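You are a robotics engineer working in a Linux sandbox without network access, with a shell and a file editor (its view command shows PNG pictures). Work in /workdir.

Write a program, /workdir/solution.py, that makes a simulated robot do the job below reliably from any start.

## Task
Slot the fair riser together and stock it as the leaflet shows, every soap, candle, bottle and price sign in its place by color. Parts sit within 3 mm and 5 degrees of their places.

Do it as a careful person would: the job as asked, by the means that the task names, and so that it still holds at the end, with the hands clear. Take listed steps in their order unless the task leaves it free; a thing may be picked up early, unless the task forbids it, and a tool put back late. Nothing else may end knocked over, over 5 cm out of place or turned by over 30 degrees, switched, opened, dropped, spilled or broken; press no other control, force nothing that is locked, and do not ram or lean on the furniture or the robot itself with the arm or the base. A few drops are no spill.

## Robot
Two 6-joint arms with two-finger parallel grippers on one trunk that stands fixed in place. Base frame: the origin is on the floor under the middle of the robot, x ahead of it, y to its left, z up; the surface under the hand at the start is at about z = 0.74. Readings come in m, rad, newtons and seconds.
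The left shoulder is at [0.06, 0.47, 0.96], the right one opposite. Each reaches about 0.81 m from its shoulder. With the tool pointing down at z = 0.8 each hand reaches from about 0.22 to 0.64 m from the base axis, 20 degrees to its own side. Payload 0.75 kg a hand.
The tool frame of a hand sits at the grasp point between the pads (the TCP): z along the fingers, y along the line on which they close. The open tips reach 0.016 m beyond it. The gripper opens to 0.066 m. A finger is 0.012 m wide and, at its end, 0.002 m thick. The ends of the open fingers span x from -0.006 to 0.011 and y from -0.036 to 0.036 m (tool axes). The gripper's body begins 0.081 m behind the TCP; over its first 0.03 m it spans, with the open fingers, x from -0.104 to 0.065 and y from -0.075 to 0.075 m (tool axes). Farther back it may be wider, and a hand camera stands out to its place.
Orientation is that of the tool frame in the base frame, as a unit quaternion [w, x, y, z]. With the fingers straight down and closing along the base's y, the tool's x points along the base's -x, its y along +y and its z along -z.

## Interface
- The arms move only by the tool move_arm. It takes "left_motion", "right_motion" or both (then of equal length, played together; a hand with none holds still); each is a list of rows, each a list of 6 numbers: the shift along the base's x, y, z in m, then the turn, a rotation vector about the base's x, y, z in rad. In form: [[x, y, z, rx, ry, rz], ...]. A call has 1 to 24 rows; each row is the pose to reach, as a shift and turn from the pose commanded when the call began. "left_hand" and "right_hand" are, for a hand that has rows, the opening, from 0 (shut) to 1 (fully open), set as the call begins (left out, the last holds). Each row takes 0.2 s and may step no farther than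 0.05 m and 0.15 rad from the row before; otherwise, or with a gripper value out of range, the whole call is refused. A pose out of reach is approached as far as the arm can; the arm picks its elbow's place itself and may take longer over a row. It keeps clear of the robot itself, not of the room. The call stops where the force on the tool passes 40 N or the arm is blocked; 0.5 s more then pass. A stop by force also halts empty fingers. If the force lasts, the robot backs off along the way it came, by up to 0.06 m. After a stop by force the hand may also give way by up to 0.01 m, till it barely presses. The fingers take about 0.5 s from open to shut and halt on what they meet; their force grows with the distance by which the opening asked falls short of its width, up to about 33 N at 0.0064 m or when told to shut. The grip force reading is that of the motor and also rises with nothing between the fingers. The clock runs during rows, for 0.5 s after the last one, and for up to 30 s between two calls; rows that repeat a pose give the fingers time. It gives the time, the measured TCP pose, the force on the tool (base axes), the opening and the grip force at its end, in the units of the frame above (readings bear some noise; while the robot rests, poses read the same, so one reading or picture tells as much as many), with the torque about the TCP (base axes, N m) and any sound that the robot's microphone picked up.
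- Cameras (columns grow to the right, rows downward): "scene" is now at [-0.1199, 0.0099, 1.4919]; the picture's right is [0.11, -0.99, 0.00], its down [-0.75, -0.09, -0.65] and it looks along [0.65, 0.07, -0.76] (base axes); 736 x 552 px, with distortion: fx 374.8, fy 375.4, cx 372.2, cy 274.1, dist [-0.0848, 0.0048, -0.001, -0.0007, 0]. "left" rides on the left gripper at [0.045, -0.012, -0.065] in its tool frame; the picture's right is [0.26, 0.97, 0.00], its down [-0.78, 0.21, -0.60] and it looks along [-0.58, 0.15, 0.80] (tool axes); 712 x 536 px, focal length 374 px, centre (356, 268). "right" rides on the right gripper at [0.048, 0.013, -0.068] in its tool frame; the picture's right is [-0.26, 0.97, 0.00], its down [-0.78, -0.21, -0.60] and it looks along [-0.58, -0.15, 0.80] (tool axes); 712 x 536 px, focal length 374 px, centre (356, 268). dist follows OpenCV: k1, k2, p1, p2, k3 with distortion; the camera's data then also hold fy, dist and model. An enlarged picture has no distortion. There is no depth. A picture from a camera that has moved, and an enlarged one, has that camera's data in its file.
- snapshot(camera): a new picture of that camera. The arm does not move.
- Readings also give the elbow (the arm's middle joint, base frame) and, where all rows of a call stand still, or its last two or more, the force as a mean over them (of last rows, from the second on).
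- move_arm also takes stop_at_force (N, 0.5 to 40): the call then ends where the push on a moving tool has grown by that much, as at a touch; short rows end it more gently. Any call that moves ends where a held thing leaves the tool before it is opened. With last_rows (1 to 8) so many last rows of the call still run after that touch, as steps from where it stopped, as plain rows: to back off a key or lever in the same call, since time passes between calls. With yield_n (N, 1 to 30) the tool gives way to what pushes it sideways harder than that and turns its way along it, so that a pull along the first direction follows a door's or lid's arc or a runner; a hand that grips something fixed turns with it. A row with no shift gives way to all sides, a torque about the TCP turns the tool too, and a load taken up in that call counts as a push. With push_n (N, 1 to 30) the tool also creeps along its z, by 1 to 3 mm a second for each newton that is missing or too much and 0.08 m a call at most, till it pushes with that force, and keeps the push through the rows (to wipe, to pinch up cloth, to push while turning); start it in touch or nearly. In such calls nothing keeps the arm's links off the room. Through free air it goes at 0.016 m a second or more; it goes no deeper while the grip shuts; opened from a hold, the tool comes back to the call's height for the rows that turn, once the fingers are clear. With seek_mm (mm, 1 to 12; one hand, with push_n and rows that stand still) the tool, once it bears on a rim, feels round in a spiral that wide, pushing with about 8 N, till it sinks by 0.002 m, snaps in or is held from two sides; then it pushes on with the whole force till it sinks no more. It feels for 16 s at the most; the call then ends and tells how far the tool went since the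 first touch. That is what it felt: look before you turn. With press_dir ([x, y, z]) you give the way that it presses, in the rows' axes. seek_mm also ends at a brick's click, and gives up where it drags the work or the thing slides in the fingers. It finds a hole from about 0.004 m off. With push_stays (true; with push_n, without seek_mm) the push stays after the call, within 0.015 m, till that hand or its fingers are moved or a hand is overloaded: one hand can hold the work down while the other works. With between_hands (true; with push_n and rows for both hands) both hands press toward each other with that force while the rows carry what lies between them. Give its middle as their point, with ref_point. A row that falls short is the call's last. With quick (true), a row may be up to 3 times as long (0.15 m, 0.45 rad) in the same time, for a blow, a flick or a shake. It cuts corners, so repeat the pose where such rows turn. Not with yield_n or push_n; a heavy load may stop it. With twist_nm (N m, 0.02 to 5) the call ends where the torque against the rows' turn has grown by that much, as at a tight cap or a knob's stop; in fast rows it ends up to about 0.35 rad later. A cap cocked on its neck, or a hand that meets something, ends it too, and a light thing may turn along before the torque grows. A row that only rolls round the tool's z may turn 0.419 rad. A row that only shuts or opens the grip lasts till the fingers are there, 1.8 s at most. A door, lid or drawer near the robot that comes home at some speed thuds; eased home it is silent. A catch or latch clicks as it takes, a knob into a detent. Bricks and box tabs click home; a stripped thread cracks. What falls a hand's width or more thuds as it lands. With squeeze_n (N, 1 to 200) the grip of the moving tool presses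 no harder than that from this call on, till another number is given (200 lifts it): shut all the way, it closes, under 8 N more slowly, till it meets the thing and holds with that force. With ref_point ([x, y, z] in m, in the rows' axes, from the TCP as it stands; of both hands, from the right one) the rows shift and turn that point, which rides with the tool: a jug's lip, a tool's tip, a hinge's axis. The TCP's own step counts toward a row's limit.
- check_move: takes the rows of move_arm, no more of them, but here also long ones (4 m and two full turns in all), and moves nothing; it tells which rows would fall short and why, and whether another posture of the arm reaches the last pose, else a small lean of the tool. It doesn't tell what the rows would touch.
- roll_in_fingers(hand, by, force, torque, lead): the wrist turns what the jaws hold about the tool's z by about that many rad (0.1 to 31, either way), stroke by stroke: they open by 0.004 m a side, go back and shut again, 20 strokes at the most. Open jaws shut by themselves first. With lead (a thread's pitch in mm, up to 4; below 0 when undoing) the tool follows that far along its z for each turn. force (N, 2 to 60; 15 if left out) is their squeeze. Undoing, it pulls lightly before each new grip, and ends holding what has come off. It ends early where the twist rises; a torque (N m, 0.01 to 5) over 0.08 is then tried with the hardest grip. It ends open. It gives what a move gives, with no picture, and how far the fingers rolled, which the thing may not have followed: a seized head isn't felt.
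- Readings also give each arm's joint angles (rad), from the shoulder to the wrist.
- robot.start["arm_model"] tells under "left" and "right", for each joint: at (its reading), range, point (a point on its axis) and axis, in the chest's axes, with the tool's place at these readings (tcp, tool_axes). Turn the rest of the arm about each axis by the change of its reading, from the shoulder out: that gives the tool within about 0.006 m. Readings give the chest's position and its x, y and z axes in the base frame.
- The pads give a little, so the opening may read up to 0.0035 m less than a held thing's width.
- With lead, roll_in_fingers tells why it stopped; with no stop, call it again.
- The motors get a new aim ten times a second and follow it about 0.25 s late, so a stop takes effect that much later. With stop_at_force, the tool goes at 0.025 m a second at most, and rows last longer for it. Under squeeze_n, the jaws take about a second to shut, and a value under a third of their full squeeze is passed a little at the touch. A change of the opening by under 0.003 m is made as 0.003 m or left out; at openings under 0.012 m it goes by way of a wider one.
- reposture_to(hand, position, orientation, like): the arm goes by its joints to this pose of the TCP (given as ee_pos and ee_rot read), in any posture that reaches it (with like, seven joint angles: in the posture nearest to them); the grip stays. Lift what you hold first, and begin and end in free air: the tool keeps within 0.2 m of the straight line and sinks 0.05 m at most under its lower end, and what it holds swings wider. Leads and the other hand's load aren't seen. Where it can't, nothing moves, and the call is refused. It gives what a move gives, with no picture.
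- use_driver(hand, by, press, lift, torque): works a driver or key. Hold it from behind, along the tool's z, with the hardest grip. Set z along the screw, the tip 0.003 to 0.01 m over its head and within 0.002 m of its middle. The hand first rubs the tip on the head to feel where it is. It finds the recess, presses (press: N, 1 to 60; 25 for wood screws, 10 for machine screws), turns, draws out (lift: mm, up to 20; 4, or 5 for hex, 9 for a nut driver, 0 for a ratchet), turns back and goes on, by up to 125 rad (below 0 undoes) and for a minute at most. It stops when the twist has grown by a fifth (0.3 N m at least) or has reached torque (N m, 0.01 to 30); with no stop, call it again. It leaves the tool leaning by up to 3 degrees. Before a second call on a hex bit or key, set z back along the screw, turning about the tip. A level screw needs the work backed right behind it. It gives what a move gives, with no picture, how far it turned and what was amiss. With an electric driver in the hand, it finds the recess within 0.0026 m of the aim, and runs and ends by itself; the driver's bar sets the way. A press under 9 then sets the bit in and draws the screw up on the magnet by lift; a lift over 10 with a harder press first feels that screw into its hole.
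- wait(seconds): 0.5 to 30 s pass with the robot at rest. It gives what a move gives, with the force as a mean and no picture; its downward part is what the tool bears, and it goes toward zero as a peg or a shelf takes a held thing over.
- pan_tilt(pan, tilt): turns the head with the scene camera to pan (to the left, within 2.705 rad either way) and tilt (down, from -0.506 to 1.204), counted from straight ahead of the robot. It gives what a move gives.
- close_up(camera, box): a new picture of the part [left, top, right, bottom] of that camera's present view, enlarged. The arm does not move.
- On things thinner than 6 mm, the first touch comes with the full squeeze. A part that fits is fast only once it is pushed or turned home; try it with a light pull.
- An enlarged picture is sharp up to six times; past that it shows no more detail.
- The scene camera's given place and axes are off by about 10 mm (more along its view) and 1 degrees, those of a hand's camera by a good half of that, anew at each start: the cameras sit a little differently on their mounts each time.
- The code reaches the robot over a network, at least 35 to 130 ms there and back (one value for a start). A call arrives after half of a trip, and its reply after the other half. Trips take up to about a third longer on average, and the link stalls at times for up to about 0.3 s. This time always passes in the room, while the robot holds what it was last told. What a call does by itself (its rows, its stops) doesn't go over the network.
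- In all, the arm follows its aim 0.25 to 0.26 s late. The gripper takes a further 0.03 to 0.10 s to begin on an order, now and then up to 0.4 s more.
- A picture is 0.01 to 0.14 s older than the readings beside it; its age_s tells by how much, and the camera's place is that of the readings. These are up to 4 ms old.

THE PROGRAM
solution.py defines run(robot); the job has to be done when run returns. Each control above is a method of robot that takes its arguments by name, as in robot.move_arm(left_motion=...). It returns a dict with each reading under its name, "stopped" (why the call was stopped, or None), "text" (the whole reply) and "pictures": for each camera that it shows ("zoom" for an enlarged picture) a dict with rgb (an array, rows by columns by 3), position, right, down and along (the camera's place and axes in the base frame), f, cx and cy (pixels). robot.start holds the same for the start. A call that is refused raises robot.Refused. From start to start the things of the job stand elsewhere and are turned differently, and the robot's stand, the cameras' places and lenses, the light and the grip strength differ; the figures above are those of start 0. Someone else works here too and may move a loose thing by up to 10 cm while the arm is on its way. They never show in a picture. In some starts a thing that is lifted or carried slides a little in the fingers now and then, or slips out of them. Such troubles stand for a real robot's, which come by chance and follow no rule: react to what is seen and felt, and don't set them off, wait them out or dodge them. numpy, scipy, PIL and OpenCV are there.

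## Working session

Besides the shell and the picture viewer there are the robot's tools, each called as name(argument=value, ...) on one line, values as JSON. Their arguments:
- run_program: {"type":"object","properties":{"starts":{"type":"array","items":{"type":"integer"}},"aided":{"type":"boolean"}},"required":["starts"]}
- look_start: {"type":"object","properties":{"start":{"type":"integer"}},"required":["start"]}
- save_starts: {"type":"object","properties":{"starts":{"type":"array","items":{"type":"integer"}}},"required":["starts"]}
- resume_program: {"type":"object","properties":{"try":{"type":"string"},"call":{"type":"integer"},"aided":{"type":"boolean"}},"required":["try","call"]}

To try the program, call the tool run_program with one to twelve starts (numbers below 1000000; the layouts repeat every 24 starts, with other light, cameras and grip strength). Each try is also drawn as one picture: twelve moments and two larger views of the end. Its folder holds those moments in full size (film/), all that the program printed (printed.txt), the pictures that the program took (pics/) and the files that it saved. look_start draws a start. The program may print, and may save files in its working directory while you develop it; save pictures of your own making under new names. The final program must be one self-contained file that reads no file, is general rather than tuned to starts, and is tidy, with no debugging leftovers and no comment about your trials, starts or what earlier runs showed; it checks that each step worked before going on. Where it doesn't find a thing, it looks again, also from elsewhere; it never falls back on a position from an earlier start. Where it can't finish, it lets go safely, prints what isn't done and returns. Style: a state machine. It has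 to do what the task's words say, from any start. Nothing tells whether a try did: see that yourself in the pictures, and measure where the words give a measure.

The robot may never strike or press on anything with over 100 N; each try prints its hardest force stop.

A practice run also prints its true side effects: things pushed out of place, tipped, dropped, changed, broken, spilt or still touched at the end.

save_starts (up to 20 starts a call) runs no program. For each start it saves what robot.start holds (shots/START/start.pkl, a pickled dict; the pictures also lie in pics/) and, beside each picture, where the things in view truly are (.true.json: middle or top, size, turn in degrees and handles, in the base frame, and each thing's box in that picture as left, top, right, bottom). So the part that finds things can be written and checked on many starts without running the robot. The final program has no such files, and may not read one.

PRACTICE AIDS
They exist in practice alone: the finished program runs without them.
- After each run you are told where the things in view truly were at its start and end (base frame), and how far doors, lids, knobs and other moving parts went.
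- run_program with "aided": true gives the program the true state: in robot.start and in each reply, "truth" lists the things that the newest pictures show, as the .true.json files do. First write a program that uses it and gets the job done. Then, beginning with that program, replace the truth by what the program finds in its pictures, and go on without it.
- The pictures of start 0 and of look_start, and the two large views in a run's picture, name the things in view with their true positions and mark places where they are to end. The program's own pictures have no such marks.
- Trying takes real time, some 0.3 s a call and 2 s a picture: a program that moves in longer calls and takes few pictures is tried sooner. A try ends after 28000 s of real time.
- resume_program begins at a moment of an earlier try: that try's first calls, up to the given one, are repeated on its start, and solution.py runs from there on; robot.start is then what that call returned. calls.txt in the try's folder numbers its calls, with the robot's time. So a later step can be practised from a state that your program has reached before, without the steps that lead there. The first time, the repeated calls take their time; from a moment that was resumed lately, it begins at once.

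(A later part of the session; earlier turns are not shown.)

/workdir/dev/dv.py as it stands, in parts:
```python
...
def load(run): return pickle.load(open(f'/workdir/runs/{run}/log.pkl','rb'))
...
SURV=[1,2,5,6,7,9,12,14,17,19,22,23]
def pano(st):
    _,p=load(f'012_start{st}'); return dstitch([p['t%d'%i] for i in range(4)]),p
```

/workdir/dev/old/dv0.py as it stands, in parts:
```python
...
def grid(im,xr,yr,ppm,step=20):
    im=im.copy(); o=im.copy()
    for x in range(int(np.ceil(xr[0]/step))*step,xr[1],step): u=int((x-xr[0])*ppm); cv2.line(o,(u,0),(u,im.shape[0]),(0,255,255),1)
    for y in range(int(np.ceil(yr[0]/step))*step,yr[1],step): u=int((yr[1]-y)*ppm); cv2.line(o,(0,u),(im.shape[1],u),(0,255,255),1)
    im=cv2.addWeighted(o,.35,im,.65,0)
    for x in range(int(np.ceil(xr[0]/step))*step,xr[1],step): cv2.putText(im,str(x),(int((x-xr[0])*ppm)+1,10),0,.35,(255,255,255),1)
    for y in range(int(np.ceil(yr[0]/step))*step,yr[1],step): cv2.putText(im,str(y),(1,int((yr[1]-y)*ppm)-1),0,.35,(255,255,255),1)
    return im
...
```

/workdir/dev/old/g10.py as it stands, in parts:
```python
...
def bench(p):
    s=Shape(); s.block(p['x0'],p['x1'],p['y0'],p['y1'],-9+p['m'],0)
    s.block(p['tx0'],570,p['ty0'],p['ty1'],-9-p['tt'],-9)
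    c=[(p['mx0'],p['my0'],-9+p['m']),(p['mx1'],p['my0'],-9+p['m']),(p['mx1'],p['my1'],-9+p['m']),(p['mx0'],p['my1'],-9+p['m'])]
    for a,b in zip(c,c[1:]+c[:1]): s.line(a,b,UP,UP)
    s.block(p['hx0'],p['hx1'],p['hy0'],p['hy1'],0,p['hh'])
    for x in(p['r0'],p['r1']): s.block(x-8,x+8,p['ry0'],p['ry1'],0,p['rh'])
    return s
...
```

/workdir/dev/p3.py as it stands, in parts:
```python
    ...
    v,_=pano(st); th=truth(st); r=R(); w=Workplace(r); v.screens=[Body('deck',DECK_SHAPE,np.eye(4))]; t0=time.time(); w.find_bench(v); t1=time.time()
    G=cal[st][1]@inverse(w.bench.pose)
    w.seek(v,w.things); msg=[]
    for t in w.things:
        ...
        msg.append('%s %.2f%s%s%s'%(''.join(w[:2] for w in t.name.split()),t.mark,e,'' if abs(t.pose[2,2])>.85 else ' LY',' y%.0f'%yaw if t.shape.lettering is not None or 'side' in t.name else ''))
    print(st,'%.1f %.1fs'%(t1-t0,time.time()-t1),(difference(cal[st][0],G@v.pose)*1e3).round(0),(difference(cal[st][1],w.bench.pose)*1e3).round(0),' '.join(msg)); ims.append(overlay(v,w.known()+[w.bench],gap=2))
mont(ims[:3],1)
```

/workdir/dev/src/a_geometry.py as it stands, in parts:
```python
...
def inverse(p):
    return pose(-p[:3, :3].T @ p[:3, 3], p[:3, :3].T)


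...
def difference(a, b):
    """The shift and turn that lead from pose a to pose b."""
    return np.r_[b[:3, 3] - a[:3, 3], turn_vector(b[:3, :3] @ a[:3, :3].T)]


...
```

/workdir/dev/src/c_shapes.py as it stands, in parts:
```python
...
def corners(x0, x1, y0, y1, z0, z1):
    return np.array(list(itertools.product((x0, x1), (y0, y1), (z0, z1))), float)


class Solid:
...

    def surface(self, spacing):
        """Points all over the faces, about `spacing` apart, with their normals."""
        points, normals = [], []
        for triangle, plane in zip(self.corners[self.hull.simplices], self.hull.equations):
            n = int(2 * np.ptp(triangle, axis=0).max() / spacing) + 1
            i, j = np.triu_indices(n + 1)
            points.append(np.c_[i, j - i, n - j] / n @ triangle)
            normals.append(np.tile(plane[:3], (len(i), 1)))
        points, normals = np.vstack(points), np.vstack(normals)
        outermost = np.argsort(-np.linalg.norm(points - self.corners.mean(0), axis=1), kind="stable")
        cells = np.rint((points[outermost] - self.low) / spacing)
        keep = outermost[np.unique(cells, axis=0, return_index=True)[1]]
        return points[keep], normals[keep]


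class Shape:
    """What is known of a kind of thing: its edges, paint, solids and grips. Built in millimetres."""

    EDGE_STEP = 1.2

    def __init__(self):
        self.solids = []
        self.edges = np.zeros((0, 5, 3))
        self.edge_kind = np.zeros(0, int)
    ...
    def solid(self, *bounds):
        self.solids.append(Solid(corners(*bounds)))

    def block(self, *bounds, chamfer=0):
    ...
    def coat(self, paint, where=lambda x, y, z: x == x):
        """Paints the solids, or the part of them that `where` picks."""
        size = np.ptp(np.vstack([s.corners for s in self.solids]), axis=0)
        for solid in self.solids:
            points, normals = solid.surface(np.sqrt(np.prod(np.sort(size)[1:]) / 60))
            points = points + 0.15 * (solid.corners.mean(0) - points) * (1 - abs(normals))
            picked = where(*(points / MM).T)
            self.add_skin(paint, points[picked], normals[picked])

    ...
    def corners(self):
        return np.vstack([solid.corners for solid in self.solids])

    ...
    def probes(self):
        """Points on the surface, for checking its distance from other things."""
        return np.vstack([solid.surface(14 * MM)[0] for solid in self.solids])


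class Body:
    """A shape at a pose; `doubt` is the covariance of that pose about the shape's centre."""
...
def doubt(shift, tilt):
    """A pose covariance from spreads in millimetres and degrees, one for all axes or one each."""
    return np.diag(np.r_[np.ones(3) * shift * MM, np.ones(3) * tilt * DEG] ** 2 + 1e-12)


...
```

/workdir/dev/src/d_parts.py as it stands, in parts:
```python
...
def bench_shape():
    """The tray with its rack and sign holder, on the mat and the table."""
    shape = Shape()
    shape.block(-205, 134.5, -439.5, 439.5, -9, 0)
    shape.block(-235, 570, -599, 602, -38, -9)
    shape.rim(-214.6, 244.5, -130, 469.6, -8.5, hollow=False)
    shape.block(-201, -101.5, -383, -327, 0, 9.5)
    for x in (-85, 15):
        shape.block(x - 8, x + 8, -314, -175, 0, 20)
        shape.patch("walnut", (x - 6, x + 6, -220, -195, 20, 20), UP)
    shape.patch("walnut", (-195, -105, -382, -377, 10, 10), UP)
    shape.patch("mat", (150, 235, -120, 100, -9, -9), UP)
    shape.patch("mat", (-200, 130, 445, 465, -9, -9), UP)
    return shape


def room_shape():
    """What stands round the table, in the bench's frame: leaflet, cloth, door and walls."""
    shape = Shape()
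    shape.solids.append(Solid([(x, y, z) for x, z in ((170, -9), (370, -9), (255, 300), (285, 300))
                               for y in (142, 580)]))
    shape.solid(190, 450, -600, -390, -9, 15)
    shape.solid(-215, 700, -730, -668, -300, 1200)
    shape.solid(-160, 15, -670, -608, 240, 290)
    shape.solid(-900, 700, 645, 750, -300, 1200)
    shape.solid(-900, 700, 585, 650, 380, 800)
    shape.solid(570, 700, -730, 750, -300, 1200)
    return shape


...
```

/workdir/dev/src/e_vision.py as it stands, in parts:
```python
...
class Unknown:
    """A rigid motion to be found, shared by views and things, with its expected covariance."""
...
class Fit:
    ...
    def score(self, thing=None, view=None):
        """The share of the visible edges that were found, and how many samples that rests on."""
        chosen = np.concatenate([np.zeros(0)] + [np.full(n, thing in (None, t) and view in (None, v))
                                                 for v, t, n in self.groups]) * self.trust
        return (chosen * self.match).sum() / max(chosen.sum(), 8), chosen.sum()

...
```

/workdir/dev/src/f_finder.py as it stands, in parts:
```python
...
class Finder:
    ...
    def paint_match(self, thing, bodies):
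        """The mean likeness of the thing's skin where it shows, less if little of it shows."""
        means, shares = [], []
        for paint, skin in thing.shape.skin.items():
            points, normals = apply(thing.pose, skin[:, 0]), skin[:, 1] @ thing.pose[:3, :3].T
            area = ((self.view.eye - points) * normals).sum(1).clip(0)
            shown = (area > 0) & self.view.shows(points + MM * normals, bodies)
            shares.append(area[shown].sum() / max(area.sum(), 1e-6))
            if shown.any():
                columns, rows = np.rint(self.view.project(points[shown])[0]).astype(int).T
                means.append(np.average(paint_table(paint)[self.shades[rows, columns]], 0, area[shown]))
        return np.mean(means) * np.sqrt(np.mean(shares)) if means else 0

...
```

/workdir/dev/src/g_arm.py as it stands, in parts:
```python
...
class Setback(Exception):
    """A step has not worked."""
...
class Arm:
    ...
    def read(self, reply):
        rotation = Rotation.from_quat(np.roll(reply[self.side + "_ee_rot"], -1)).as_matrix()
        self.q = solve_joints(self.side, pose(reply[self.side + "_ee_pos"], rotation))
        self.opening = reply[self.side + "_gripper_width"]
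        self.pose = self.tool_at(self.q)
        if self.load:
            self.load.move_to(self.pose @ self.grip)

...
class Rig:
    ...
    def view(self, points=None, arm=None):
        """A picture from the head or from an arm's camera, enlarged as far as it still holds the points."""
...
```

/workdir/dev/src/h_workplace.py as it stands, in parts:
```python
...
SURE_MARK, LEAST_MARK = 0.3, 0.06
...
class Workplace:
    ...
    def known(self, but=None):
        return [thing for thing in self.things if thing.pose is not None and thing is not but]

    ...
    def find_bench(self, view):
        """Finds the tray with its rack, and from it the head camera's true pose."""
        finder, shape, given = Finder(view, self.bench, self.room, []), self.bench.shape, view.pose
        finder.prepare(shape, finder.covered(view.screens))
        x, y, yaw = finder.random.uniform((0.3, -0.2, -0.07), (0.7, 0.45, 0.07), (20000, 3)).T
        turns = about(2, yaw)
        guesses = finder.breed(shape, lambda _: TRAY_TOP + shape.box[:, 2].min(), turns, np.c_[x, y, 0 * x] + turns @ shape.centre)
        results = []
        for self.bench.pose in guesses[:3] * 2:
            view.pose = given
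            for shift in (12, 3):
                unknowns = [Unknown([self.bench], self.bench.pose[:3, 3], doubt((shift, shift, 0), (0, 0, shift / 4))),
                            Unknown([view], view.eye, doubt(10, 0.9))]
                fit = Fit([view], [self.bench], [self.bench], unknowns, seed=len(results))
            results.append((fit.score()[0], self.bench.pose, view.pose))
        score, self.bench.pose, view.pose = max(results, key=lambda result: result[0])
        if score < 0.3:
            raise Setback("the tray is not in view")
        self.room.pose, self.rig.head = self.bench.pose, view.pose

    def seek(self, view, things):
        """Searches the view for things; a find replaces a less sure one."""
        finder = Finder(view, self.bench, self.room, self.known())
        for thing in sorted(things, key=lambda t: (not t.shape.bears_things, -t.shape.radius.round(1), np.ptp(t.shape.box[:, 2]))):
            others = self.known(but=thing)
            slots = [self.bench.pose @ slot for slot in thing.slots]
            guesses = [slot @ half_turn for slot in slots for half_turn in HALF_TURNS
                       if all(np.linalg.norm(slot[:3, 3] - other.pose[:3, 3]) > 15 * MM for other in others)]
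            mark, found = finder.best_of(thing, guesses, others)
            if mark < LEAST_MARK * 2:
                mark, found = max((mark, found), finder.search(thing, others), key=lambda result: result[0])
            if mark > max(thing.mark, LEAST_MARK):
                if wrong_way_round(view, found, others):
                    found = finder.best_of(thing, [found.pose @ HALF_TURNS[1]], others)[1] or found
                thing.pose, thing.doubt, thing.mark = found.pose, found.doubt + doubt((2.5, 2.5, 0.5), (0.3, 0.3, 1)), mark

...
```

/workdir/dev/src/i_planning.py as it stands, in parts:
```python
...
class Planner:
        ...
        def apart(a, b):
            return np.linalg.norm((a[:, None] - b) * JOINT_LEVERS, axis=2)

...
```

View /workdir/v/a.png

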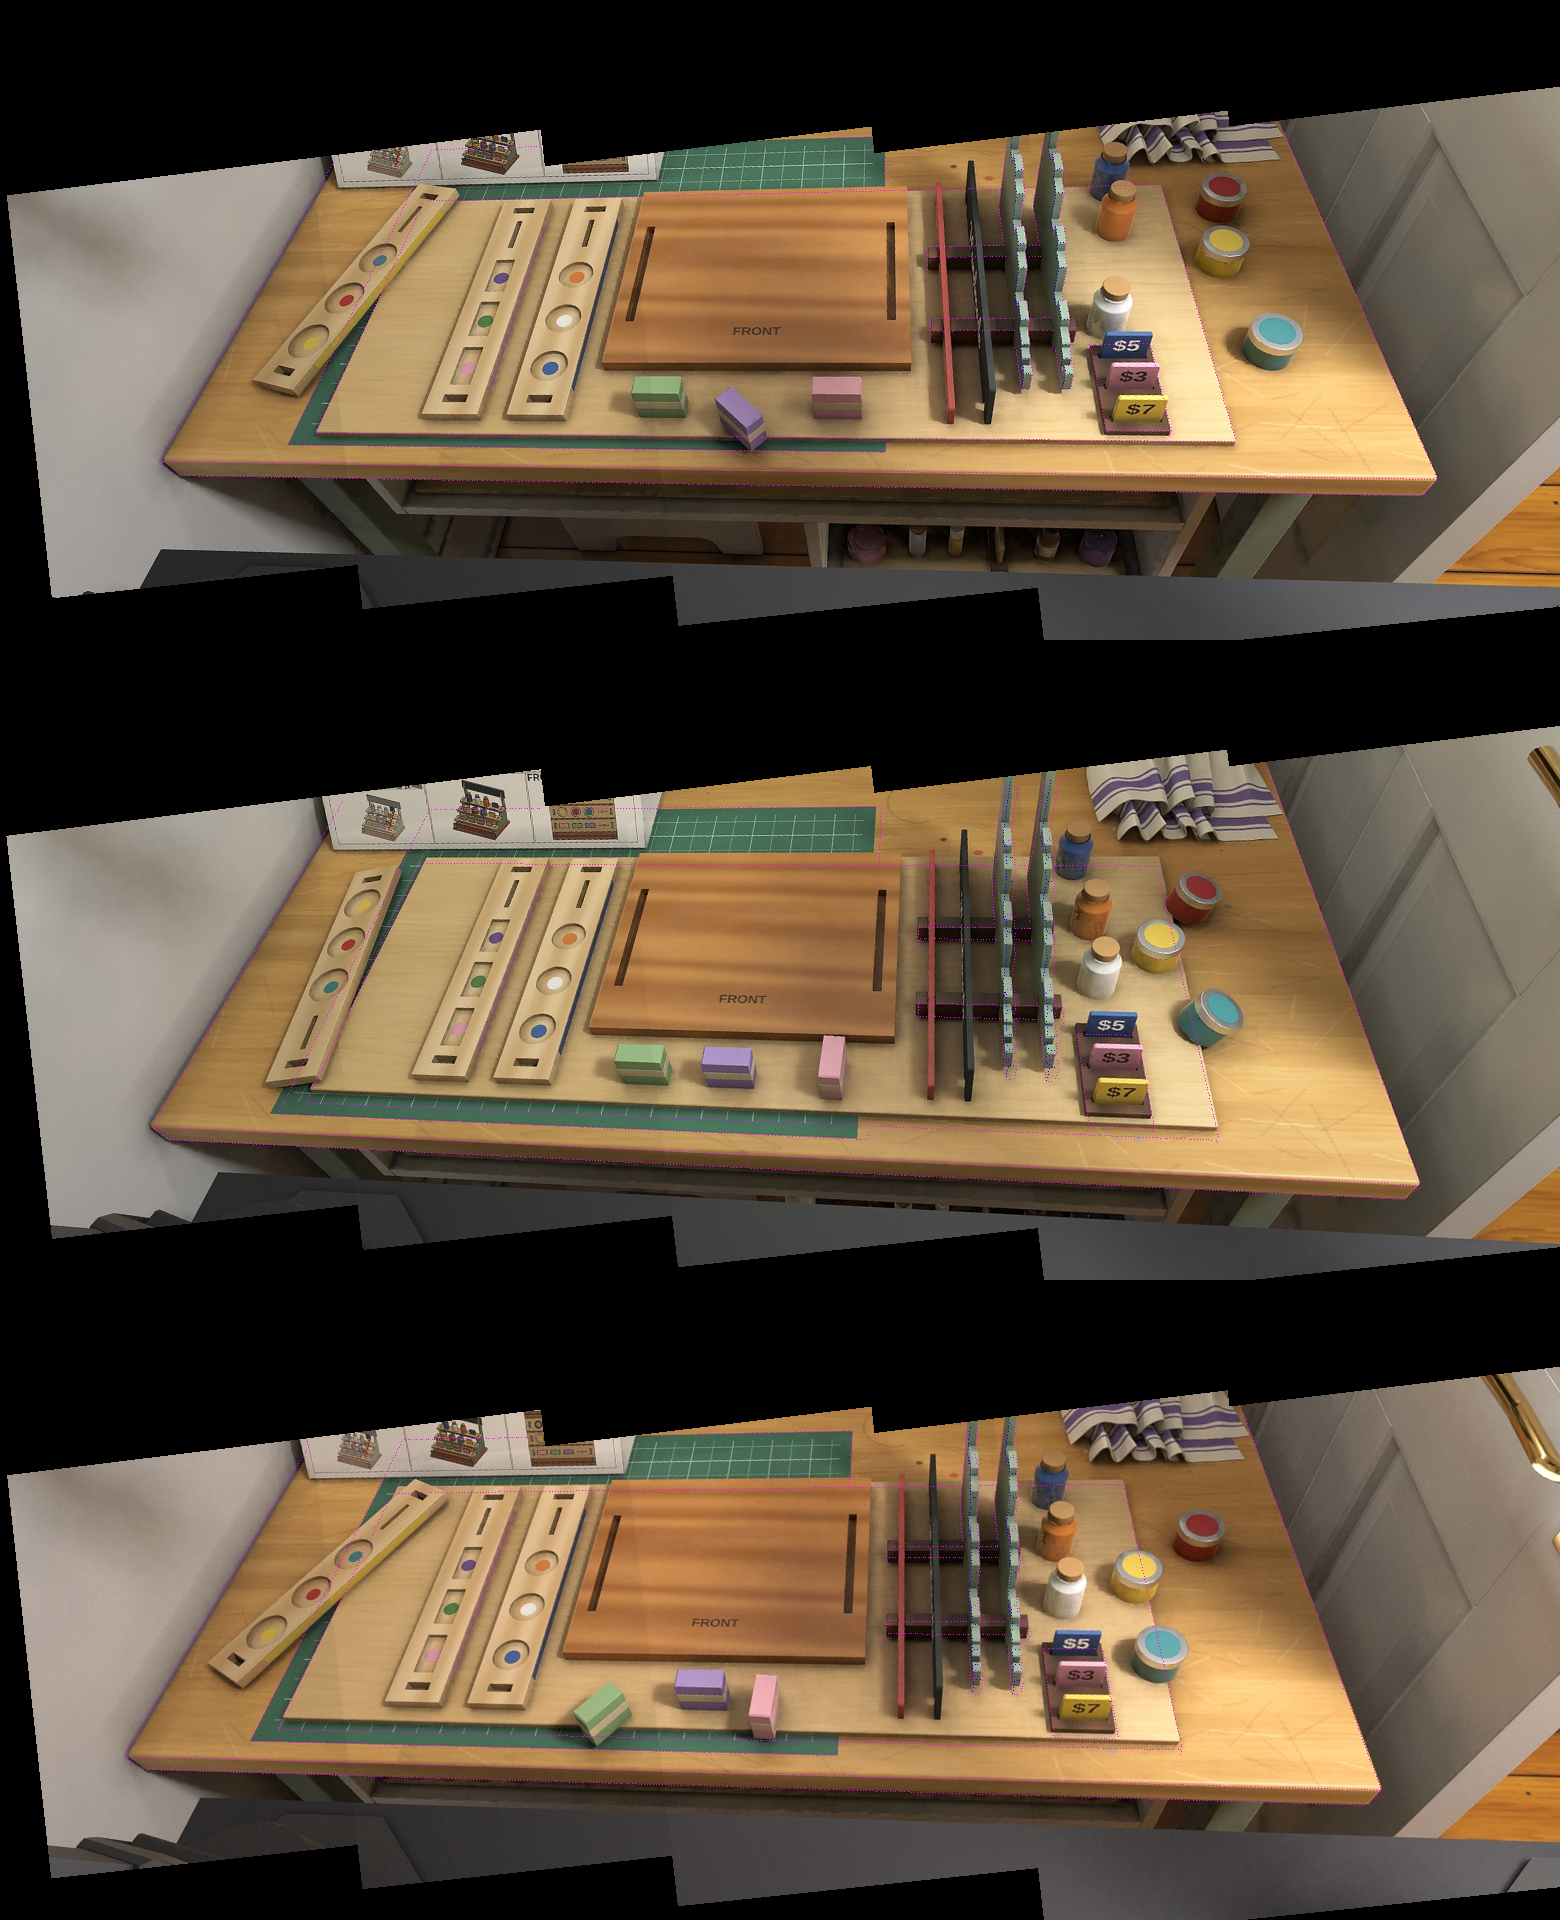

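```bash
cd /workdir/dev; python - <<'E'
s=open('src/c_shapes.py').read()
i=s.index('    def surface'); j=s.index('class Shape')
s=s[:i]+'''    def grid(self, spacing):
        """Points all over the faces, about `spacing` apart."""
        points = []
        for triangle in self.corners[self.hull.simplices]:
            n = int(2 * np.ptp(triangle, axis=0).max() / spacing) + 1
            i, j = np.triu_indices(n + 1)
            points.append(np.c_[i, j - i, n - j] / n @ triangle)
        points = np.vstack(points)
        points = points[np.argsort(-np.linalg.norm(points - self.corners.mean(0), axis=1), kind="stable")]
        size = self.high - self.low
        return points[np.unique(np.rint((points - self.low) / size * np.ceil(size / spacing)), axis=0, return_index=True)[1]]

    def sprinkle(self, count):
        """Random points on the faces, with their normals."""
        random, triangles = np.random.default_rng(count), self.corners[self.hull.simplices]
        areas = np.linalg.norm(np.cross(*(triangles[:, 1:] - triangles[:, :1]).swapaxes(0, 1)), axis=1)
        chosen = random.choice(len(areas), count, p=areas / areas.sum())
        return np.einsum("ni,nij->nj", random.dirichlet((1, 1, 1), count), triangles[chosen]), self.hull.equations[chosen, :3]


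'''+s[j:]
i=s.index('        size = np.ptp(np.vstack([s.corners'); j=s.index('            points = points + 0.15')
s=s[:i]+'''        for solid in self.solids:
            points, normals = solid.sprinkle(int(300 * solid.hull.area / sum(s.hull.area for s in self.solids)))
'''+s[j:]
s=s.replace('solid.surface(14 * MM)[0]','solid.grid(20 * MM)')
open('src/c_shapes.py','w').write(s)
s=open('src/d_parts.py').read()
s=s.replace('shape.block(-235, 570, -599, 602, -38, -9)','shape.solid(-235, 570, -599, 602, -38, -9)')
open('src/d_parts.py','w').write(s)
s=open('src/f_finder.py').read()
s=s.replace('return np.mean(means) * np.sqrt(np.mean(shares)) if means else 0','return np.prod(means) ** (1 / len(means)) * np.sqrt(np.mean(shares)) if means else 0')
open('src/f_finder.py','w').write(s)
E
python p3.py; python -c "
from dv import *
print({t.name:len(t.shape.probes) for t in kit()})"
```

```text
1 1.6 2.3s [-0. -1. -0.  0. -0.  1.] [-24.   3.   0.  -0.   0.   7.] ba 0.69/1 y0 lesi 0.60/1 y0 risi 0.54/1 y0 sosh 0.89/0 cash 0.60/11 bosh 0.81/0 he 0.49/0 y-180 ra 0.52/1 blbo 0.32 whbo 0.51 orbo 0.56 yeca 0.47/1 reca 0.39/1 teca 0.64/1 piso 0.65/0 grso 0.72/0 puso 0.73/1 blsi 0.42 y-90 yesi 0.42/1 y-90 pisi 0.58/1 y-89
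2 1.5 1.8s [-0. -0.  1. -1.  0.  2.] [  1. -26.   0.   0.   0. -38.] ba 0.68/0 y-2 lesi 0.60/1 y-2 risi 0.60/1 y-2 sosh 0.86/2 cash 0.65/8 bosh 0.83/1 he 0.51/0 y178 ra 0.58/0 blbo 0.38 whbo 0.66 orbo 0.43 yeca 0.58/2 reca 0.54/12 teca 0.37/12 piso 0.51/0 grso 0.75/1 puso 0.69/1 blsi 0.41 y-92 yesi 0.40/1 y-92 pisi 0.51/1 y-92
5 1.3 1.6s [ 0. -1.  0.  0.  0.  1.] [ 15. -13.   0.   0.   0. -10.] ba 0.74/1 y-1 lesi 0.69/1 y-1 risi 0.58/1 y-1 sosh 0.87/2 cash 0.80/11 bosh 0.85/0 he 0.42/0 y179 ra 0.50/0 blbo 0.09 LY whbo 0.60 orbo 0.41 yeca 0.44/10 reca 0.54/2 teca 0.66/1 piso 0.63/0 grso 0.68/1 puso 0.54/0 blsi 0.42 y-91 yesi 0.38/0 y-90 pisi 0.52/1 y-91
6 1.4 1.6s [ 3.  2.  4. -2.  6. -1.] [ 23. -18.   0.   0.   0. -20.] ba 0.74/0 y-2 lesi 0.70/1 y-2 risi 0.49/1 y-2 sosh 0.84/1 cash 0.70/8 bosh 0.86/1 he 0.36/1 y178 ra 0.49/0 blbo 0.22 whbo 0.53 orbo 0.36 yeca 0.54/1 reca 0.41/1 teca 0.65/2 piso 0.55/1 grso 0.53/2 puso 0.64/1 blsi 0.43 y-92 yesi 0.47/1 y-92 pisi 0.62/2 y-92
7 1.3 1.7s [ 0.  0.  1. -0.  1.  0.] [-12.  26.  -0.  -0.   0.  21.] ba 0.77/1 y-178 lesi 0.62/0 y1 risi 0.62/1 y1 sosh 0.83/0 cash 0.75/4 bosh 0.79/0 he 0.57/1 y-179 ra 0.55/0 blbo 0.23 whbo 0.64 orbo 0.44 yeca 0.35/0 reca 0.45/3 teca 0.69/1 piso 0.60/0 grso 0.75/1 puso 0.70/0 blsi 0.38 y-89 yesi 0.42/0 y-89 pisi 0.48/1 y-89
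9 1.3 1.9s [ 0.  0.  0. -0.  0. -0.] [15. -6.  0. -0.  0.  3.] ba 0.62/0 y0 lesi 0.51/1 y-0 risi 0.50/0 y0 sosh 0.78/0 cash 0.65/0 bosh 0.61/0 he 0.55/0 y0 ra 0.36/1 blbo 0.42 whbo 0.50 orbo 0.38 yeca 0.54/1 reca 0.52/2 teca 0.57/1 piso 0.36/0 grso 0.65/0 puso 0.54/0 blsi 0.31 y-90 yesi 0.39/0 y-90 pisi 0.48/1 y-90
12 1.3 1.7s [-0. -1.  2. -2.  1.  4.] [26. -1. -0. -0.  0. -7.] ba 0.74/2 y-0 lesi 0.59/1 y-0 risi 0.59/1 y-0 sosh 0.86/3 cash 0.73/6 bosh 0.79/2 he 0.48/0 y180 ra 0.64/0 blbo 0.32 whbo 0.64 orbo 0.43 yeca 0.54/3 reca 0.51/3 teca 0.69/3 piso 0.62/1 grso 0.79/2 puso 0.69/1 blsi 0.40 y-91 yesi 0.44/1 y-90 pisi 0.54/1 y-90
14 1.4 1.7s [ -2. -25.   2.  25.  -2.  12.] [-17.  20.  -0.  -0.   0.  -8.] ba 0.75/5 y1 lesi 0.68/3 y1 risi 0.54/3 y1 sosh 0.77/8 cash 0.71/11 bosh 0.76/6 he 0.48/1 y-179 ra 0.57/1 blbo 0.40 whbo 0.51 orbo 0.21 LY yeca 0.47/7 reca 0.45/12 teca 0.61/1 piso 0.65/3 grso 0.59/2 puso 0.65/1 blsi 0.36 y-89 yesi 0.44/2 y-89 pisi 0.54/2 y-90
17 1.5 1.7s [ 0.  0.  1. -0.  1. -0.] [-0. 17. -0.  0.  0. 10.] ba 0.80/1 y1 lesi 0.70/1 y1 risi 0.47/1 y1 sosh 0.81/0 cash 0.75/1 bosh 0.83/0 he 0.34/0 y1 ra 0.52/0 blbo 0.17 LY whbo 0.59 orbo 0.16 yeca 0.62/1 reca 0.50/2 teca 0.29/11 piso 0.69/0 grso 0.47/8 puso 0.65/0 blsi 0.42 y-90 yesi 0.43/1 y-89 pisi 0.54/5 y-89
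19 1.5 2.0s [ 0. -0.  0.  0.  1.  0.] [4. 6. 0. 0. 0. 9.] ba 0.73/1 y1 lesi 0.67/1 y1 risi 0.59/1 y0 sosh 0.82/0 cash 0.77/3 bosh 0.82/0 he 0.42/1 y0 ra 0.52/0 blbo 0.41 whbo 0.45 orbo 0.38 yeca 0.56/0 reca 0.33/1 teca 0.70/1 piso 0.59/0 grso 0.67/0 puso 0.66/1 blsi 0.35 y-90 yesi 0.43/0 y-89 pisi 0.50/1 y-89
22 1.5 2.0s [-1. -0. -1. -0. -1.  0.] [15. -8. -0. -0. -0.  3.] ba 0.13/57!! y-177 lesi 0.64/1 y0 risi 0.59/1 y0 sosh 0.86/1 cash 0.69/10 bosh 0.85/1 he 0.53/0 y-180 ra 0.18/0 blbo 0.09 LY whbo 0.61 orbo 0.21 LY yeca 0.53/8 reca 0.34/1 teca 0.73/1 piso 0.56/0 grso 0.79/1 puso 0.76/0 blsi 0.39 y-90 yesi 0.36/0 y-90 pisi 0.49/1 y-90
23 1.5 2.0s [ 0. -1.  0.  0.  1.  0.] [ 21. -12.   0.  -0.  -0.  -9.] ba 0.75/1 y-0 lesi 0.66/1 y-0 risi 0.63/1 y-1 sosh 0.82/0 cash 0.62/13 bosh 0.85/0 he 0.50/0 y179 ra 0.49/0 blbo 0.09 whbo 0.62 orbo 0.45 yeca 0.61/2 reca 0.42/1 teca 0.59/10 piso 0.75/0 grso 0.72/0 puso 0.63/0 blsi 0.37 y-91 yesi 0.41/1 y-90 pisi 0.52/1 y-90
{'base': 476, 'left side': 460, 'right side': 460, 'soap shelf': 136, 'candle shelf': 136, 'bottle shelf': 136, 'header': 176, 'rail': 130, 'blue bottle': 52, 'white bottle': 52, 'orange bottle': 52, 'yellow candle': 44, 'red candle': 44, 'teal candle': 44, 'pink soap': 32, 'green soap': 32, 'purple soap': 32, 'blue sign': 24, 'yellow sign': 24, 'pink sign': 24}
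```

```bash
cd /workdir/dev; cat > /tmp/t.py <<'E'
import sys; sys.path.insert(0,'/workdir/dev')
from dv import *
cal=pickle.load(open('/tmp/p1.pkl','rb'))
def sh(f,*a):
    s=Shape(); getattr(s,f)(*a[:-1],**a[-1])
    if not s.solids: s.solid(-1,1,-1,1,-30,-29)
    return s
parts={'tray':sh('block',-205, 134.5, -439.5, 439.5, -9, 0,{}),'mat':sh('rim',-214.6, 244.5, -130, 469.6, -8.5,dict(hollow=False)),'table':sh('block',-235, 570, -599, 602, -38, -9,{}),'holder':sh('block',-201, -101.5, -383, -327, 0, 9.5,{})}
for st in SURV:
    v,_=pano(st); v.pose,B=cal[st]; out=[]
    for n,s in parts.items():
        b=Body(n,s,B); u=Unknown([b],B[:3,3],doubt((8,8,0),(0,0,.5))); f=Fit([v],[b],[Body('t',parts['tray'],B)]*(n!='holder'),[u]); d=inverse(B)@b.pose
        out.append('%s %.2f %5.1f %5.1f %5.1f'%(n,f.score()[0],d[0,3]*1e3,d[1,3]*1e3,d[1,0]*1e3))
    print(st,' | '.join(out))
E
python /tmp/t.py
```

```text
1 tray 0.64  -0.1   0.1   0.3 | mat 0.72  -0.3   0.4  -0.8 | table 0.72  -0.1   0.8  -0.3 | holder 0.73  -4.4   0.2  -0.7
2 tray 0.65   0.5   0.2  -2.4 | mat 0.68 -13.1   7.6   2.1 | table 0.72 -13.2   8.5   1.7 | holder 0.73  -4.2   0.2  -1.2
5 tray 0.62   0.1  -0.1  -0.5 | mat 0.78  -0.2   0.3  -0.6 | table 0.59  19.2   0.4  -1.0 | holder 0.66  -8.1  -0.0  -1.3
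6 tray 0.57   0.1   0.7  -0.2 | mat 0.69   5.5  -6.9  16.4 | table 0.57  12.6  -5.6  17.6 | holder 0.62   0.2   0.7   1.0
7 tray 0.63   0.1  -0.0   0.1 | mat 0.78  -0.2   0.4  -0.6 | table 0.72  -0.2   0.5  -0.4 | holder 0.71  -3.9   0.2  -0.5
9 tray 0.62  -0.1  -0.1   0.4 | mat 0.86  -0.2   0.4  -0.4 | table 0.72  -0.2   0.5  -0.2 | holder 0.70  -4.2   0.2  -0.2
12 tray 0.62   0.9  -0.1  -4.9 | mat 0.78 -10.1  -0.2   0.7 | table 0.72 -10.3   0.4   0.5 | holder 0.70  -4.5   0.4  -1.9
14 tray 0.70  -0.0   0.2   0.8 | mat 0.78   5.6 -16.0 -16.1 | table 0.55  10.3 -15.8 -17.8 | holder 0.66   0.8   0.3   0.2
17 tray 0.61   0.2  -0.2  -0.1 | mat 0.74  -0.2 -25.2   0.1 | table 0.55  18.3   0.7  -0.1 | holder 0.67  -3.6   0.1  -0.4
19 tray 0.57   0.0   0.0  -0.1 | mat 0.75  -0.2   0.3  -0.2 | table 0.58  19.2   0.4  -0.8 | holder 0.64   0.4   0.3   0.6
22 tray 0.59   0.0   0.1   0.0 | mat 0.31   0.9  17.1 -15.3 | table 0.70  20.4   0.6  -0.1 | holder 0.67   0.7   0.1  -0.3
23 tray 0.56   0.1  -0.1  -0.0 | mat 0.73  -0.2   0.3  -0.2 | table 0.69  20.8   0.6   0.2 | holder 0.69   0.9   0.2  -0.0
```

```bash
cd /workdir/dev; python - <<'E'
s=open('src/d_parts.py').read()
s=s.replace('''    shape.rim(-214.6, 244.5, -130, 469.6, -8.5, hollow=False)
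''','')
s=s.replace('''    """What stands round the table, in the bench's frame: leaflet, cloth, door and walls."""
    shape = Shape()
''','''    """The outlines of the table and the mat, and what stands round them: leaflet, cloth, door and walls."""
    shape = Shape()
    shape.rim(-235, 570, -598.5, 602.5, -9, hollow=False)
    shape.rim(-214.8, 244.3, -129.6, 470, -8.5, hollow=False)
''')
open('src/d_parts.py','w').write(s)
s=open('src/h_workplace.py').read()
i=s.index('        results = []'); j=s.index('    def seek')
s=s[:i]+'''        results, both = [], [self.bench, self.room]
        for guess in guesses[:3] * 2:
            self.bench.pose, self.room.pose, view.pose = guess, guess, given
            for shift in (12, 5):
                unknowns = [Unknown(bodies, guess[:3, 3], doubt((shift, shift, 0), (0, 0, shift * share)))
                            for bodies, share in ((both, 0.25), ([self.room], 0.06))]
                fit = Fit([view], both, both, unknowns + [Unknown([view], view.eye, doubt(10, 0.9))], len(results))
            results.append((fit.score()[0], self.bench.pose, self.room.pose, view.pose))
        score, self.bench.pose, self.room.pose, view.pose = max(results, key=lambda result: result[0])
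        if score < 0.3:
            raise Setback("the tray is not in view")
        self.rig.head = view.pose

    def calibrate_head(self, view):
        """Refines the head camera's pose on everything that stands level."""
        level = [thing for thing in self.known() if thing.mark > SURE_MARK and thing.doubt[3:5, 3:5].trace() < DEG ** 2]
        unknowns = [Unknown([view], view.eye, doubt(4, 0.3))]
        for thing in level + [self.room]:
            unknowns.append(Unknown([thing], thing.centre, thing.doubt + doubt((1, 1, 0), (0, 0, 0.2))))
        Fit([view], level + [self.bench, self.room], self.known() + [self.bench, self.room], unknowns)
        self.rig.head = view.pose

'''+s[j:]
open('src/h_workplace.py','w').write(s)
s=open('p3.py').read()
s=s.replace('''    G=cal[st][1]@inverse(w.bench.pose)
    w.seek(v,w.things); msg=[]''','''    G=cal[st][1]@inverse(w.bench.pose); print(st,(difference(cal[st][0],G@v.pose)*1e3).round(0),end=' ')
    w.seek(v,w.things); w.calibrate_head(v); msg=[]''').replace("' '.join(msg));","' '.join(m for m in msg if '!' in m or 'LY' in m or 'NONE' in m));")
open('p3.py','w').write(s)
E
python p3.py
```

```text
1 [ 0.  0.  0. -1.  0. -0.] 1 1.9 2.2s [ 0. -0.  1. -0.  1.  0.] [-24.   4.   0.  -0.  -0.   9.] 
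2 [-0.  1.  1. -2.  0.  1.] 2 2.0 1.9s [-0.  1.  1. -2.  1.  1.] [-25. -23.   0.   0.   0. -31.] 
5 [-0. -1. -0.  0. -0.  1.] 5 2.0 1.9s [-0. -0.  0. -0.  0.  1.] [ 6. -2.  0.  0. -0.  3.] blbo 0.16 LY
6 [-1.  1. -0. -2. -1. -0.] 6 1.8 2.0s [-1.  1.  0. -2. -0. -0.] [ 11. -17.   0.   0.  -0. -20.] blbo 0.24 LY
7 [ 1. -0.  1. -0.  1.  0.] 7 1.9 1.9s [ 1.  0.  1. -0.  2.  0.] [-7.  9. -0. -0. -0.  5.] yellow candle NONE
9 [ 0. -0.  0. -0.  0.  0.] 9 1.9 2.0s [ 0. -0.  1. -0.  1.  0.] [22. -7.  0. -0.  0. -2.] 
12 [ 1. -0.  1. -2.  1.  4.] 12 2.0 1.9s [ 1. -0.  2. -3.  2.  4.] [ 22. -13.  -0.   0.   0. -18.] 
14 [-0.  0.  0. -0. -0. -1.] 14 1.8 2.1s [-0.  0.  1. -0.  0. -1.] [-11.  30.  -0.   0.   0.  31.] orbo 0.21 LY
17 [ 0.  1.  1. -1.  1.  0.] 17 1.9 2.1s [ 0.  1.  1. -1.  1.  0.] [ 7. 13. -0.  0.  0.  2.] grso 0.39/14!!
19 [-0. -0. -1. -0. -0.  0.] 19 2.1 2.1s [ 0. -0.  0. -0.  0.  0.] [ 6.  8.  0. -0.  0.  9.] 
22 [-1.  0. -1. -1. -1. -0.] 22 1.8 1.9s [-0. -0. -1. -0. -1.  0.] [-5. -6. -0. -0. -0.  8.] base NONE blue bottle NONE orbo 0.18 LY
23 [-1. -1. -1. -0. -1.  1.] 23 2.0 2.0s [-0. -1.  0.  0. -0.  1.] [18. -4.  0.  0.  0. -0.] blbo 0.08 LY
```

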